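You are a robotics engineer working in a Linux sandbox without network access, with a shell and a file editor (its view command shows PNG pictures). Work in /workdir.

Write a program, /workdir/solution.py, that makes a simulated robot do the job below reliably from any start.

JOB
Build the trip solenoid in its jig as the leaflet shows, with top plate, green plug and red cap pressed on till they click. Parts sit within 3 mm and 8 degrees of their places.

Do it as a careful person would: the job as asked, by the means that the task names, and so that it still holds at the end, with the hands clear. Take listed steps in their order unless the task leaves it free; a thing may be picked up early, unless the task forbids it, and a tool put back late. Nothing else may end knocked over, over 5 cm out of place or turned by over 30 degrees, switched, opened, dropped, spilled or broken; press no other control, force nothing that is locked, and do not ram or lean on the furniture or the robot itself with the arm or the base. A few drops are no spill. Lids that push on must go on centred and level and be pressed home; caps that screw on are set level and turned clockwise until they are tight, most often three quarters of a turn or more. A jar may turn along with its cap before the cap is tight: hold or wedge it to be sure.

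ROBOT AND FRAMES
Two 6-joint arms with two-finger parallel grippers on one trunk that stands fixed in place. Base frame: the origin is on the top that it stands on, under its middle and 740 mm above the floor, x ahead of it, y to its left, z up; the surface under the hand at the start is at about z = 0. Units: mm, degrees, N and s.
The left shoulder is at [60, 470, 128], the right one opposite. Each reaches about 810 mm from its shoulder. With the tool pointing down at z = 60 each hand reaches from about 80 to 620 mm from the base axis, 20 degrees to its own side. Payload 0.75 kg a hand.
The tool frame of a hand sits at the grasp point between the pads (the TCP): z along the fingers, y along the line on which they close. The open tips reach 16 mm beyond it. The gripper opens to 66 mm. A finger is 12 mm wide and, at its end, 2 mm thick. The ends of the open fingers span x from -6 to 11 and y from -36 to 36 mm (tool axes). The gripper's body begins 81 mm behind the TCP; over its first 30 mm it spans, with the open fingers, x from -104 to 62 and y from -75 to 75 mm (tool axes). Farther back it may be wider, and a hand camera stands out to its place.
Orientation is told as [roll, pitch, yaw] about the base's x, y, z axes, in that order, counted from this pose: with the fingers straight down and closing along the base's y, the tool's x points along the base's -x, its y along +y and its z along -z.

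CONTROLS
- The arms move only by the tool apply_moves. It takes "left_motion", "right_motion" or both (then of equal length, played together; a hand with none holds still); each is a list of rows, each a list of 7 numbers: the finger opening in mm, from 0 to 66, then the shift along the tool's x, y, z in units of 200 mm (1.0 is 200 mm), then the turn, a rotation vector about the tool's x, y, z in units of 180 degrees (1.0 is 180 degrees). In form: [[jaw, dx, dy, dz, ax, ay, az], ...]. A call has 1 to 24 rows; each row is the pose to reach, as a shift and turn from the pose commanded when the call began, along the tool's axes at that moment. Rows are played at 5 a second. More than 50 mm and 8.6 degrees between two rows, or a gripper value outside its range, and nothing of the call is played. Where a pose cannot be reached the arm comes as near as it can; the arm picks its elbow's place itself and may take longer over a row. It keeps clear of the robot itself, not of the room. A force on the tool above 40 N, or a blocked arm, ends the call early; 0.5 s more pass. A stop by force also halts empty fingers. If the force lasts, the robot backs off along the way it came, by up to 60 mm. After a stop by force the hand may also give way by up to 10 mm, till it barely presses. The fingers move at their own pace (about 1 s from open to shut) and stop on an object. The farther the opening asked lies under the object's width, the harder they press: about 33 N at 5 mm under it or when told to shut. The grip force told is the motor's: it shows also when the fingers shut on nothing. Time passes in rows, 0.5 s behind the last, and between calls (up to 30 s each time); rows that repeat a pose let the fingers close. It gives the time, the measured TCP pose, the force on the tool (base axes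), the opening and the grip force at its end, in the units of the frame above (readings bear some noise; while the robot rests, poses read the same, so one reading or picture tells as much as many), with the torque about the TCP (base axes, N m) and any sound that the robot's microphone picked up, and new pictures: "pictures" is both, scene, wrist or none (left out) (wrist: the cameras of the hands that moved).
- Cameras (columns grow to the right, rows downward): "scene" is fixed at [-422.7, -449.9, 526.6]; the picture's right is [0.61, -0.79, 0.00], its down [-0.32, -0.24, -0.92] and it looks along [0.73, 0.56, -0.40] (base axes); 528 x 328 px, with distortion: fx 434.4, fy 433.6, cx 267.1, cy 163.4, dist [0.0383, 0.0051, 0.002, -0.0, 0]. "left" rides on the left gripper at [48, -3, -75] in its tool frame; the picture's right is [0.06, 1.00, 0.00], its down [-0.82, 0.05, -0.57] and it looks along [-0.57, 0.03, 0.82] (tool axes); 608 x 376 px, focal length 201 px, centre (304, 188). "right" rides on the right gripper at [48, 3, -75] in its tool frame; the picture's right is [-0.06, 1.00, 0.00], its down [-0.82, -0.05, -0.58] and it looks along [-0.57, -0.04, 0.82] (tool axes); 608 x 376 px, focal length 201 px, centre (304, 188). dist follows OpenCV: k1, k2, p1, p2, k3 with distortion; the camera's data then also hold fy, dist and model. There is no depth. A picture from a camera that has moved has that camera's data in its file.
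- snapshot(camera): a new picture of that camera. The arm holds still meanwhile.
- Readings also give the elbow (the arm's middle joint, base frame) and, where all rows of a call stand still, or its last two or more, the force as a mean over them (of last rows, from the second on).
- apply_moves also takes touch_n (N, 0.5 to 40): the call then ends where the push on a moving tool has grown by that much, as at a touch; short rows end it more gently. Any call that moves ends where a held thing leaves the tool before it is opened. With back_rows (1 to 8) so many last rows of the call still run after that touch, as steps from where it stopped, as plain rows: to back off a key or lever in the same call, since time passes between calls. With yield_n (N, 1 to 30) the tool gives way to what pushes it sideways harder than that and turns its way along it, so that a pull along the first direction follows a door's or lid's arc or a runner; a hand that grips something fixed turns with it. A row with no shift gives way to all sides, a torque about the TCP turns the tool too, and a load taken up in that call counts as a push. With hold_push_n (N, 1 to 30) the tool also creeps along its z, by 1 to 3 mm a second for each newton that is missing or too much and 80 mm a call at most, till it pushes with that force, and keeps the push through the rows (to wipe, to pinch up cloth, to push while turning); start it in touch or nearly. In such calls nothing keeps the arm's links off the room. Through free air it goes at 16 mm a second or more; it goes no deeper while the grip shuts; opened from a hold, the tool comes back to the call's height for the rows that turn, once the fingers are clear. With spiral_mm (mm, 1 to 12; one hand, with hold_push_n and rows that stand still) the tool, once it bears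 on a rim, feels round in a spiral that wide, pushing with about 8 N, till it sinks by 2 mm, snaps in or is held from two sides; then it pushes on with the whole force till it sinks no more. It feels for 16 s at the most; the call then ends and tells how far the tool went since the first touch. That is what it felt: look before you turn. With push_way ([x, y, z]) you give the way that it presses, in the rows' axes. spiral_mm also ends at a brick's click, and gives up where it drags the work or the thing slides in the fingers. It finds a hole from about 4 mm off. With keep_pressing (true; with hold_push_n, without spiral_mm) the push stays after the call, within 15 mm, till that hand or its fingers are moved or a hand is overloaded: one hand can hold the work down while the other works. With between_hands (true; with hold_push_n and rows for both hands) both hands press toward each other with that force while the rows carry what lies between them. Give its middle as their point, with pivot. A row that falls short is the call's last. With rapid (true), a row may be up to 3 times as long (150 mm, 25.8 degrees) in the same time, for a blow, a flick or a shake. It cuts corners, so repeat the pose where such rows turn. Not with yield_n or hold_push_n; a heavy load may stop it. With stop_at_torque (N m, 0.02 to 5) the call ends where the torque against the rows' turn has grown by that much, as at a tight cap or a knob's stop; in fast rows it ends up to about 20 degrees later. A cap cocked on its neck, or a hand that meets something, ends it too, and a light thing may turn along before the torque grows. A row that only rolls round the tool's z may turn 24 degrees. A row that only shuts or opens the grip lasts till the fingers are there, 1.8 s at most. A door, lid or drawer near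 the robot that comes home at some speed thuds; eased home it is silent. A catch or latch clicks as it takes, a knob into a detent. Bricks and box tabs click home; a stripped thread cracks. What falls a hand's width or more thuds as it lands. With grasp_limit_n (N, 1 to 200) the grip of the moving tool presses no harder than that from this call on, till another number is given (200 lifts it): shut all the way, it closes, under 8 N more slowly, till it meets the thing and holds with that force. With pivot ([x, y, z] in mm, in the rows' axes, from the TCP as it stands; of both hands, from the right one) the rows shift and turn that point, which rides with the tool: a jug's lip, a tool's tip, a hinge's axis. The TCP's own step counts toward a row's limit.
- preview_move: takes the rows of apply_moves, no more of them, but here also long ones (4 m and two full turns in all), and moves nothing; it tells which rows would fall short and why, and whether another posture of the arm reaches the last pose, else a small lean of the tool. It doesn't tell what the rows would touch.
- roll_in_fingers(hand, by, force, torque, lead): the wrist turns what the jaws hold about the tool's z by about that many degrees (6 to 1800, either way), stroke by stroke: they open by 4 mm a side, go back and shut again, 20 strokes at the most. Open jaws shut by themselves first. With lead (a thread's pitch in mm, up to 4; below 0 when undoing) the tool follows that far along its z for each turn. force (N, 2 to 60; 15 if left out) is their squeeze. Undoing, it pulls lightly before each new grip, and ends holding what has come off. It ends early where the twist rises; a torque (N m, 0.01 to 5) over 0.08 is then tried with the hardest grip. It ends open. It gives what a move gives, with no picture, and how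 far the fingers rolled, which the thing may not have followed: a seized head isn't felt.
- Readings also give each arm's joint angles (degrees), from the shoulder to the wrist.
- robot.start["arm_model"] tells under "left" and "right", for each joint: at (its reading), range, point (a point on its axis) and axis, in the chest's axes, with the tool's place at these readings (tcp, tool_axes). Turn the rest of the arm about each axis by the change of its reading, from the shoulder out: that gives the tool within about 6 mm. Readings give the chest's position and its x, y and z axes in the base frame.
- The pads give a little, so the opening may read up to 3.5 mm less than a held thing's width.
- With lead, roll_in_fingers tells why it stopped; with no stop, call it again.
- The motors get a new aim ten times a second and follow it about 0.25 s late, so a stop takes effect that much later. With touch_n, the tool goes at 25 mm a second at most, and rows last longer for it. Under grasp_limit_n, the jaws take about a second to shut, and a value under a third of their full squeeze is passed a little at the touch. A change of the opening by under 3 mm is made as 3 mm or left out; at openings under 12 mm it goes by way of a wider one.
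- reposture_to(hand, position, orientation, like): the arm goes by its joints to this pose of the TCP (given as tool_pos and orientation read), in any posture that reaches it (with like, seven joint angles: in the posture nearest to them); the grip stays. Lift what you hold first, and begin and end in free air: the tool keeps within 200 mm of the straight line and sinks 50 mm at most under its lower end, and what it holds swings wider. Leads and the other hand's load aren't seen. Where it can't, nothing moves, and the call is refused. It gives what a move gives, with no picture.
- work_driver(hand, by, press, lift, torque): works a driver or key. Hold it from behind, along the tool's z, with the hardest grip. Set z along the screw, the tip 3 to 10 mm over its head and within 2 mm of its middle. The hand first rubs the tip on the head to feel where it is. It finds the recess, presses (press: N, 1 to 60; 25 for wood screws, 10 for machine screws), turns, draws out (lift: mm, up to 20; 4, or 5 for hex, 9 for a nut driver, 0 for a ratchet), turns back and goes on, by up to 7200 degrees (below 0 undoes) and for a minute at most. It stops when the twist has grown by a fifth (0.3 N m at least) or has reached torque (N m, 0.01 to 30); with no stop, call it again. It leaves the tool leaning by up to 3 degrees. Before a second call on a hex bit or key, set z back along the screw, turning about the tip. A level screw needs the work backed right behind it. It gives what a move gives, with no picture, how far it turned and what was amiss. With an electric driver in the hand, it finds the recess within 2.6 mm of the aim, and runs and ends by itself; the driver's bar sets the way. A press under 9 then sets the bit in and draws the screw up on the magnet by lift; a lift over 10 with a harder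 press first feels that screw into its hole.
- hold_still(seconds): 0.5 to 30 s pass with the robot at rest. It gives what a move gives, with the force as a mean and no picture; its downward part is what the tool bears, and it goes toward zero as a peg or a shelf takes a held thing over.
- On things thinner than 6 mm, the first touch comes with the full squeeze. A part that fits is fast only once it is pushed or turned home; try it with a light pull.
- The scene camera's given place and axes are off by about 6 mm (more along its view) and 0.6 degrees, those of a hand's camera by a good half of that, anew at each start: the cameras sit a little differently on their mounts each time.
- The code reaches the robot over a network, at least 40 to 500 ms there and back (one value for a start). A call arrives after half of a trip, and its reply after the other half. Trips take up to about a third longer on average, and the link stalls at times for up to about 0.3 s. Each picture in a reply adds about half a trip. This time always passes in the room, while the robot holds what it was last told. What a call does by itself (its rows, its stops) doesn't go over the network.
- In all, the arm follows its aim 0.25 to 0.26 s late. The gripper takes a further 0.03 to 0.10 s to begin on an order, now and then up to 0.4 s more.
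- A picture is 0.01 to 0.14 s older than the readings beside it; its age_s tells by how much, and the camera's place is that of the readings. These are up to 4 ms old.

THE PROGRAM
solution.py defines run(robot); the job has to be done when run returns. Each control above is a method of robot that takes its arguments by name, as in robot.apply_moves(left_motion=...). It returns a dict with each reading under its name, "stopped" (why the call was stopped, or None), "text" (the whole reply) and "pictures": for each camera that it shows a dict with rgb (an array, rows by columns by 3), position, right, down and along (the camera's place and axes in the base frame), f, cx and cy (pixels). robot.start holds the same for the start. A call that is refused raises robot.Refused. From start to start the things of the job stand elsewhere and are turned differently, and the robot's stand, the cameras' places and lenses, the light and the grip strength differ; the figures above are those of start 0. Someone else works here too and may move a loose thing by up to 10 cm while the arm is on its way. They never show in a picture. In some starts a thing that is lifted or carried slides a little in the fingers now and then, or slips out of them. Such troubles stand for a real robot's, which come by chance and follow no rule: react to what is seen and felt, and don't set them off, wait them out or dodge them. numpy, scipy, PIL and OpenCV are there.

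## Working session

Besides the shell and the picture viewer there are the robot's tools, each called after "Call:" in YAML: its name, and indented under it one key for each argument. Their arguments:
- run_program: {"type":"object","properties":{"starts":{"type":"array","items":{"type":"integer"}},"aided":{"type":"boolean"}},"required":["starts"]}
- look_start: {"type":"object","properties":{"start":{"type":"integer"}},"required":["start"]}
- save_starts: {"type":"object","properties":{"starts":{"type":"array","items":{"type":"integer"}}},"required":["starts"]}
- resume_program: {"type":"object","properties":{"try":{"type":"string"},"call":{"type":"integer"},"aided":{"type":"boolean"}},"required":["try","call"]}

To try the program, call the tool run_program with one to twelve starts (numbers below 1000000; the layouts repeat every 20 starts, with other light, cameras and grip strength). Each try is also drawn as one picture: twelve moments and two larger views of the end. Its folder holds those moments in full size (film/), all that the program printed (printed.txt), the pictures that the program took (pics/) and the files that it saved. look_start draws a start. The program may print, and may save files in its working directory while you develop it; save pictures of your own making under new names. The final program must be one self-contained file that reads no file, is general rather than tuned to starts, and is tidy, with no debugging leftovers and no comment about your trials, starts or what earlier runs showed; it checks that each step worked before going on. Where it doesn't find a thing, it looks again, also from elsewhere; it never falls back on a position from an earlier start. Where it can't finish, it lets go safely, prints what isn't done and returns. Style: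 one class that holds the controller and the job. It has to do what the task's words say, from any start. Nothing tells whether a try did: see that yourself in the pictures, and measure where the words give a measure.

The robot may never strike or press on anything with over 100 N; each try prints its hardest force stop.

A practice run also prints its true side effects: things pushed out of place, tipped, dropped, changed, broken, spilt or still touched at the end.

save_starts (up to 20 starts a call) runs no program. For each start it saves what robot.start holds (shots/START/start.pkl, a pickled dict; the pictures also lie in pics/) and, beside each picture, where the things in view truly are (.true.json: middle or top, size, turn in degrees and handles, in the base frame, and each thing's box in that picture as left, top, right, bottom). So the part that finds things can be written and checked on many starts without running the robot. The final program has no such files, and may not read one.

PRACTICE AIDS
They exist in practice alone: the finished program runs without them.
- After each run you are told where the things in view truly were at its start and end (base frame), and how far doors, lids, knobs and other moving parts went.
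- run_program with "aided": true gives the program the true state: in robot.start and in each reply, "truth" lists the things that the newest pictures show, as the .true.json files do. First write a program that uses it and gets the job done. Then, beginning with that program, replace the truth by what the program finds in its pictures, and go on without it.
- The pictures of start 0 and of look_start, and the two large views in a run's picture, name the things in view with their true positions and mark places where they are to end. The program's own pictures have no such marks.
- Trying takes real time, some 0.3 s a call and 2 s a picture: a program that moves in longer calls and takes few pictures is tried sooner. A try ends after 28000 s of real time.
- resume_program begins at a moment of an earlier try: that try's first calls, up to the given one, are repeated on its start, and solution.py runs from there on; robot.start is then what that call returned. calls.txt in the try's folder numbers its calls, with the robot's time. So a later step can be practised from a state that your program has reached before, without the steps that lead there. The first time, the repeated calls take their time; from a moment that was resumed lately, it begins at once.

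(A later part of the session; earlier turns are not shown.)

```bash
cd /workdir; cat src/h_handle.py
```

```text
    # ---------------------------------------------------------------------- handling parts

    def pick(self, part, move):
        """Takes a loose part with the planned grip and lifts it."""
        arm, grip, where = move.arm, move.grip, move.start
        arm.jaw = min(OPEN, grip.width + 14)
        tips, top = carry(where @ grip.tool, 16 * Z)[2], carry(where, corners_of(part.shape))[:, 2].max()
        shot = self.travel(arm, self.raised(arm, where @ grip.tool, max(top + 18, 62) - tips), picture=True)
        self.notice(shot, where[:3, 3])
        for slack, rise in ((12, top + 6 - tips), (4, 0), (1, None)):
            found = self.track(part, shot, where, slack)
            if found.score < 0.2:
                raise Setback(f"the {part.name} is not where it was")
            where = found.pose
            if rise is not None:
                shot = self.slide(arm, self.raised(arm, where @ grip.tool, rise), picture=True)
        self.settle(arm, where @ grip.tool, PADS, 0.7)
        held = inv(self.tool(arm)) @ where
        held = pose(-carry(held @ grip.tool, PADS)[1] * Y) @ held
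        arm.held = Record(part=part, pose=held, taken=held, width=grip.width, origin=move.start)
        del self.loose[part.name]
        self.check_hold(arm, self.grip(arm, max(grip.width - 9, 0), picture=True))
        arm.held.taken = arm.held.pose
        self.check_hold(arm, self.slide(arm, self.raised(arm, self.tool(arm), 35), picture=True))

    @staticmethod
    def holds(arm):
        return arm.held is not None and -4.8 < arm.width - arm.held.width < 2.5

    def check_hold(self, arm, shot):
        """Measures anew how the part lies between the fingers."""
        held = arm.held
        if not self.holds(arm):
            raise Setback(f"the {held.part.name} is not in the hand")
        view = self.view(shot, placed(self.scenery(), inv(self.tool(arm))), np.eye(4))
        found = self.fit([view], held.part.shape, held.pose, (0.7, 0.3, 0.15, 0.1, 0.1, 1), PADS, held.taken)
        held.pose = found.pose

    def foot(self, arm):
        return carry(self.tool(arm), arm.held.pose[:3, 3])

    def descend(self, arm, goal):
        """Lowers the held part by a few millimetres, chiefly by the shoulder; tells how far it stays above the goal."""
        path = np.linspace(arm.q, self.steer(arm, goal @ inv(arm.held.pose), arm.held.pose[:3, 3]), 7)
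        self.drive(arm, path[1:], free=False)
        return self.foot(arm)[2] - goal[2, 3]

    def touch_down(self, arm, goal):
        """Lowers the held part toward a pose until it rests on something there."""
        if not any(self.descend(arm, pose(-depth * Z) @ goal) > 4.5 for depth in (4.5, 7.5, 10.5, 13.5)):
            raise Setback(f"the {arm.held.part.name} meets no ground")

    def disown(self, arm):
        """Notes where the part was when it left the hand."""
        self.lost[arm.held.part.name], arm.held = self.tool(arm) @ arm.held.pose, None

    def let_go(self, arm, play):
        """Opens the fingers a little and draws them up."""
        self.relax(arm)
        self.grip(arm, min(OPEN, arm.held.width + play))
        self.disown(arm)
        return self.slide(arm, self.raised(arm, self.tool(arm), 40), picture=True, free=False)

    def set_down(self, arm, goal):
        part, held = arm.held.part, arm.held
        shot = self.travel(arm, self.raised(arm, goal @ inv(held.pose), 55), picture=True)
        self.check_hold(arm, shot)
        self.notice(shot, goal[:3, 3], placed(part.shape, self.tool(arm) @ held.pose))
        self.slide(arm, pose(12 * Z) @ goal @ inv(held.pose))
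        self.settle(arm, pose(5 * Z) @ goal @ inv(held.pose), held.pose[:3, 3], 2)
        self.touch_down(arm, goal)
        where = pose((self.foot(arm) - goal[:3, 3]) * (1, 1, 0)) @ goal
        if self.track(part, self.let_go(arm, 14), where, 6).score < 0.2:
            raise Setback(f"the {part.name} did not stay where it was put")
        self.loose[part.name] = where

    # --------------------------------------------------------------------------- inserting

    def sight_seat(self, shot, blockers, guess):
        """The jig's pose as told by the yoke, which has some play on its base; None if it is not seen well."""
        jig = self.sight_jig(shot, blockers, guess)
        if jig is None:
            return None
        view, spread = self.view(shot, blockers + placed(BASE, jig)), (0.5, 0.5, 0.02, 0.01, 0.01, 0.5)
        return self.fit([view], self.assembly(YOKE), jig, spread, jig[:3, 3], reaches=(2, 1.5, 1.5)).pose

    def aim(self, arm, shot, seat):
        """Measures the held part and its seat in one picture; tells whether the seat was seen."""
        self.check_hold(arm, shot)
        jig = self.sight_seat(shot, placed(arm.held.part.shape, self.tool(arm) @ arm.held.pose), seat.jig)
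        seat.jig = seat.jig if jig is None else jig
        return jig is not None

    @staticmethod
    def above(seat, height, offset=ORIGIN):
        """The pose of a part on the way to its seat, with its foot at this height in the jig."""
        return seat.jig @ pose(offset + (height - seat.pose[2, 3]) * Z) @ seat.pose

    def height(self, arm, seat):
        return carry(inv(seat.jig), self.foot(arm))[2]

    def poise(self, arm, goal, tolerance):
        self.settle(arm, goal @ inv(arm.held.pose), arm.held.pose[:3, 3], tolerance)

    def back_off(self, arm, goal):
        """Draws the held part up from what it rests on, then brings it to a pose."""
        rise = goal[2, 3] - self.foot(arm)[2]
        if rise > 1.5:
            self.drive(arm, [self.steer(arm, pose(rise * Z) @ self.tool(arm), arm.held.pose[:3, 3])], free=False)
        self.poise(arm, goal, 0.6)

    def feel(self, arm, seat, gate):
        """Rests the held part on the rim beside its opening, to learn how far it is from the camera."""
        held, aside = arm.held, carry(inv(seat.jig), self.tool(arm)[:3, 1] + seat.jig[:3, 3]) * (5.5, 5.5, 0)
        self.poise(arm, self.above(seat, gate + 5, aside), 1)
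        self.touch_down(arm, self.above(seat, gate, aside))
        error = self.height(arm, seat) - gate
        if abs(error) > 5:
            raise Setback(f"the {held.part.name} is not held as it seems")
        sight = carry(held.pose, corners_of(held.part.shape).mean(0)) - arm.mount[:3, 3]
        shift = pose(sight * error / -(self.tool(arm)[2, :3] @ sight))
        held.pose, held.taken = shift @ held.pose, shift @ held.taken
        self.back_off(arm, self.above(seat, gate + 3.5))

    def thread(self, arm, seat, gate):
        """Dabs the held part round an opening at this height until it goes in."""
        if self.height(arm, seat) < gate - 2.3:
            return
        for count, offset in enumerate(PECKS):
            over = gate + 3
            self.back_off(arm, self.above(seat, over, offset))
            if count % 3 == 0:
                self.aim(arm, self.look(arm), seat)
                self.poise(arm, self.above(seat, over, offset), 0.6)
            for depth in (5, 8):
                self.descend(arm, self.above(seat, gate - depth, offset))
                if self.height(arm, seat) < gate - 2.3:
                    return
                if self.height(arm, seat) > gate - 0.8:
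                    break
        raise Setback(f"the {arm.held.part.name} does not go in")

    def feed(self, arm, seat, goal):
        """Lowers the held part to this height in short steps, and frees it where it catches."""
        for _ in range(16):
            height = self.height(arm, seat)
            if height < goal + 3.5:
                return
            step = max(goal, height - 9)
            self.slide(arm, self.above(seat, step) @ inv(arm.held.pose), 3, free=False)
            if self.height(arm, seat) > step + 3.5 and self.descend(arm, self.above(seat, step - 2)) > 5:
                self.thread(arm, seat, self.height(arm, seat))
        raise Setback(f"the {arm.held.part.name} sticks on its way")

    def press(self, arm):
        """Pushes the held part down, harder and harder, until it clicks."""
        rest, forces = arm.q, iter(range(10, 38, 3))
        while not self.clicked:
            force = next(forces, None)
            if force is None:
                raise Setback(f"the {arm.held.part.name} does not click")
            self.lean(arm, rest, arm.held.pose[:3, 3], force)

    def insert(self, arm, goal):
        part, seat = arm.held.part, Record(jig=self.jig, pose=inv(self.jig) @ goal)
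        self.clicked, floor = False, part.seat[2, 3]
        if not self.aim(arm, self.travel(arm, self.above(seat, part.hover) @ inv(arm.held.pose), picture=True), seat):
            raise Setback("the jig is not seen well")
        if part.felt:
            self.feel(arm, seat, part.gates[0])
        else:
            self.poise(arm, self.above(seat, part.gates[0] + 4), 1.5)
        for gate in part.gates:
            self.feed(arm, seat, gate + 3)
            self.thread(arm, seat, gate)
        self.feed(arm, seat, floor + 1)
        self.touch_down(arm, self.above(seat, floor))
        if self.height(arm, seat) > floor + 2.5 + 2 * part.clicks:
            raise Setback(f"the {part.name} does not go home")
        if part.clicks:
            self.press(arm)
        if not self.inspect(part, self.let_go(arm, 8)):
            raise Setback(f"the {part.name} is not seen in its seat")

    def inspect(self, part, shot):
        """Books the part as seated, or as loose in the jig, if the picture shows it there."""
        where = self.find_in_jig(part, shot)
        if where is None:
            return False
        if norm(where[:3, 3] - part.seat[:3, 3]) < 2.5 and (self.clicked or not part.clicks):
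            self.seated[part.name] = part.seat
        else:
            self.loose[part.name] = self.jig @ where
        return True
```

```bash
cd /workdir; ls dev runs | head -120; cat dev/lib.py dev/ed.py dev/ov.py dev/body1.py
```

```text
dev:
an2.py
an2b.py
an3.py
an4.py
an5.py
an6.py
ba0.py
base.py
body1.py
body2.py
body3.py
body4.py
build.sh
cams0.pkl
crops.py
e1.py
e2.py
e3.py
e4.py
ed.py
edge0.py
fing0.pkl
fitfinger.py
fitfinger2.py
fitjig.py
fitparts.py
jigposes.pkl
k1.py
kin.py
lib.py
mk_surv.py
mont.py
ov.py
p1.py
p2.py
rec.py
s1.py
s2.py
show_layouts.py
src_ctx3
surv.pkl
t1.py
tail.py
v1.py
v2.py
v3.py
v4.py
v5.py

runs:
002_start1
003_start0
004_start0
005_start0
006_start15
006_start6
006_start8
007_start0
008_start0
009_start0
010_start0
011_start21
011_start22
011_start24
011_start27
011_start29
011_start32
011_start33
011_start34
011_start35
011_start36
011_start37
011_start39
012_start10
012_start11
013_start10
014_start10
015_start10
015_start11
015_start15
016_start10
016_start15
017_start10
017_start18
017_start6
018_start0
018_start10
018_start18
018_start6
019_start18
019_start6
020_start0
020_start18
020_start6
import pickle,glob,json,sys,time,numpy as np
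from PIL import Image, ImageDraw
np.set_printoptions(precision=2, suppress=True, linewidth=200)
import os; os.chdir('/workdir')
exec(''.join(open(f).read() for f in sorted(glob.glob('/workdir/src/*.py'))))
def load(run): return pickle.load(open(glob.glob(f'/workdir/runs/{run}/log.pkl')[0],'rb'))
def layout(s):
    T={}
    for f in glob.glob(f'shots/{s%20}/**/*.true.json',recursive=True):
        for t in json.load(open(f))['things']: T[t['name'].split()[-1]]=t
    return T
def shots_of(j,log):
    out=[]
    for k,r in enumerate(log):
        for a in j.arms:
            if a.name+'_tool_pos' in r and a.name in r.get('pictures',{}):
                j.read(a,r); s=j.shot(a,r); s.k=k; s.reply=r; out.append(s)
    return out
def sheet(ims,cols,out='pics/m.png'):
    ims=[Image.fromarray(i) if isinstance(i,np.ndarray) else i for i in ims]
    W=max(i.width for i in ims);H=max(i.height for i in ims)
    M=Image.new('RGB',(W*cols,H*((len(ims)+cols-1)//cols)))
    for i,im in enumerate(ims): M.paste(im,((i%cols)*W,(i//cols)*H))
    M.save(out)
SURV=sorted(x.split('/')[1] for x in glob.glob('runs/01[01]_start*'))
PAL=np.array([[40,60,120],[255,0,0],[0,255,0],[255,255,0],[255,140,0],[0,0,0],[230,230,230],[90,0,90]],'u1')
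def overlay(j,view,shape,half=None,size=400,centre=None,labels=False):
    P,uv,n=j.outline(view,shape)
    off,g=j.nearest_edges(j.tones(view.shot),uv,n,1.5) if len(uv) else ([],[])
    if not len(uv): half=half or 150; centre=(304,188) if centre is None else centre
    u,v=(uv.max(0)+uv.min(0))/2 if centre is None else centre
    half=half or (uv.max(0)-uv.min(0)).max()*.65+4; sc=size/2/half
    M=np.array([[-sc,0,(u+half)*sc],[0,-sc,(v+half)*sc]],float)
    src=PAL[j.labels(view.shot)] if labels else (255*(view.shot.rgb/255.)**.75).astype('uint8')
    im=cv2.warpAffine(src,M,(size,size),flags=cv2.INTER_CUBIC)
    for p,o,gg in zip(uv,off,g):
        a=M@[*p,1]; cv2.circle(im,(int(a[0]*16),int(a[1]*16)),13,(0,255,0) if abs(o)<.7 and gg>.017 else (255,0,255),-1,cv2.LINE_AA,4)
    return im
def txt(im,t):
    cv2.putText(im,str(t),(3,13),0,.45,(0,0,0),3,cv2.LINE_AA); cv2.putText(im,str(t),(3,13),0,.45,(255,255,0),1,cv2.LINE_AA); return im
def surveyed(run,use=range(9),verbose=False):
    log=load(run); j=SolenoidBuilder(Record(start=log[0])); S=shots_of(j,log)[2:]
    S=[s for i,s in enumerate(S) if i%8 in use]
    for a in j.arms:
        sh=[s for s in S if s.arm is a]; j.calibrate_mount(a,sh[:3]); ok=j.find_jig(a,sh)
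        if verbose: print('  ',ok,a.offsets,[(round(s.found.support,2),s.found.count) for s in sh if hasattr(s,'found')])
    return j,S,log
def surveys():
    for run,(arms,jig,leaf,S,T,st) in pickle.load(open('dev/surv.pkl','rb')).items():
        j=SolenoidBuilder(Record(start=st)); j.arms,j.jig,j.leaflet=arms,jig,leaf; yield run,j,S,T
ST=None
def data(pattern,kinds=None,names=None):
    """yields (run, record, builder, shot) from data.pkl files"""
    global ST
    ST=ST or load('011_start21')[0]
    for f in sorted(sum((glob.glob(f'runs/{p}/data.pkl') for p in pattern.split()),[])):
        run=f.split('/')[1]
        files=[x for x in sorted(glob.glob(f'runs/{run}/pics/*.json'),key=lambda x:int(os.path.basename(x).split('_')[0])) if 'scene' not in x and 'true' not in x and not os.path.basename(x).startswith('000')]
        pos=np.array([json.load(open(x))['position'] for x in files]); k=-1; last=None
        j0=SolenoidBuilder(Record(start=ST))
        for d in pickle.load(open(f,'rb'))[0]:
            if 'k' in d: k=d['k']
            elif d['n']!=last:
                a=[a for a in j0.arms if a.name==d['arm']][0]; e=norm(pos-(j0.forward(a,d['q'])@a.mount)[:3,3],axis=1); e[:k+1]=999
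                k=int(np.argmax(e<e.min()+.15)); last=d['n']
            if kinds and d['kind'] not in kinds or names and d['name'] not in names: continue
            j=SolenoidBuilder(Record(start=ST)); a=[a for a in j.arms if a.name==d['arm']][0]
            a.mount,a.offsets,a.links,a.shoulder,a.q,a.width=d['mount'],d['offsets'],d['links'],d['shoulder'],d['q'],d['width']
            j.jig,j.leaflet,j.loose,j.seated=d['jig'],d['leaflet'],d['loose'],{n:PARTS[n].seat for n in d['seated']}
            rgb=np.array(Image.open(files[k][:-4]+'png').convert('RGB'))
            yield run,Record(**d),j,Record(arm=a,q=a.q,width=a.width,rgb=rgb,focal=d['focal'],centre=d['centre'],labels=None,edges=None,n=d['n'])
import re
def sub(p,a,b,n=1):
    p='/workdir/src/'+p+'.py' if '/' not in p else p
    s=open(p).read(); assert a in s,(p,a); open(p,'w').write(s.replace(a,b) if n==0 else s.replace(a,b,n))
def put(name,text):
    """replace method `name` (with its decorator) in src by text"""
    import glob
    for p in glob.glob('/workdir/src/*.py'):
        s=open(p).read()
        m=re.search(r'(    @staticmethod\n)?    def %s\(.*?(?=\n    @|\n    def |\n    # -|\n\ndef |\Z)'%name,s,re.S)
        if m:
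            open(p,'w').write(s[:m.start()]+(text.strip('\n')+'\n' if text else '')+s[m.end()+(0 if text else 1):]); return
    raise KeyError(name)
import sys,glob,os
from PIL import Image
# usage: ov.py cols RUN[:from[:to[:filter]]] ...
fs=[]
for a in sys.argv[2:]:
    p=a.split(':'); lo=int(p[1]) if len(p)>1 and p[1] else 0; hi=int(p[2]) if len(p)>2 and p[2] else 99999; fl=p[3].split(',') if len(p)>3 else ['']
    fs+=[f for f in sorted(glob.glob(f'/workdir/runs/{p[0]}/ov/*')) if lo<=int(os.path.basename(f)[:4])<=hi and any(x in os.path.basename(f) for x in fl)]
if os.path.exists('/workdir/pics/m.png'): os.remove('/workdir/pics/m.png')
cols=int(sys.argv[1]); ims=[Image.open(f) for f in fs[:30]]; W=ims[0].width
M=Image.new('RGB',(W*cols,W*((len(ims)+cols-1)//cols)))
for i,im in enumerate(ims): M.paste(im,((i%cols)*W,(i//cols)*W))
M.save('/workdir/pics/m.png'); print(len(fs))
def body(j):
    j.build()
```

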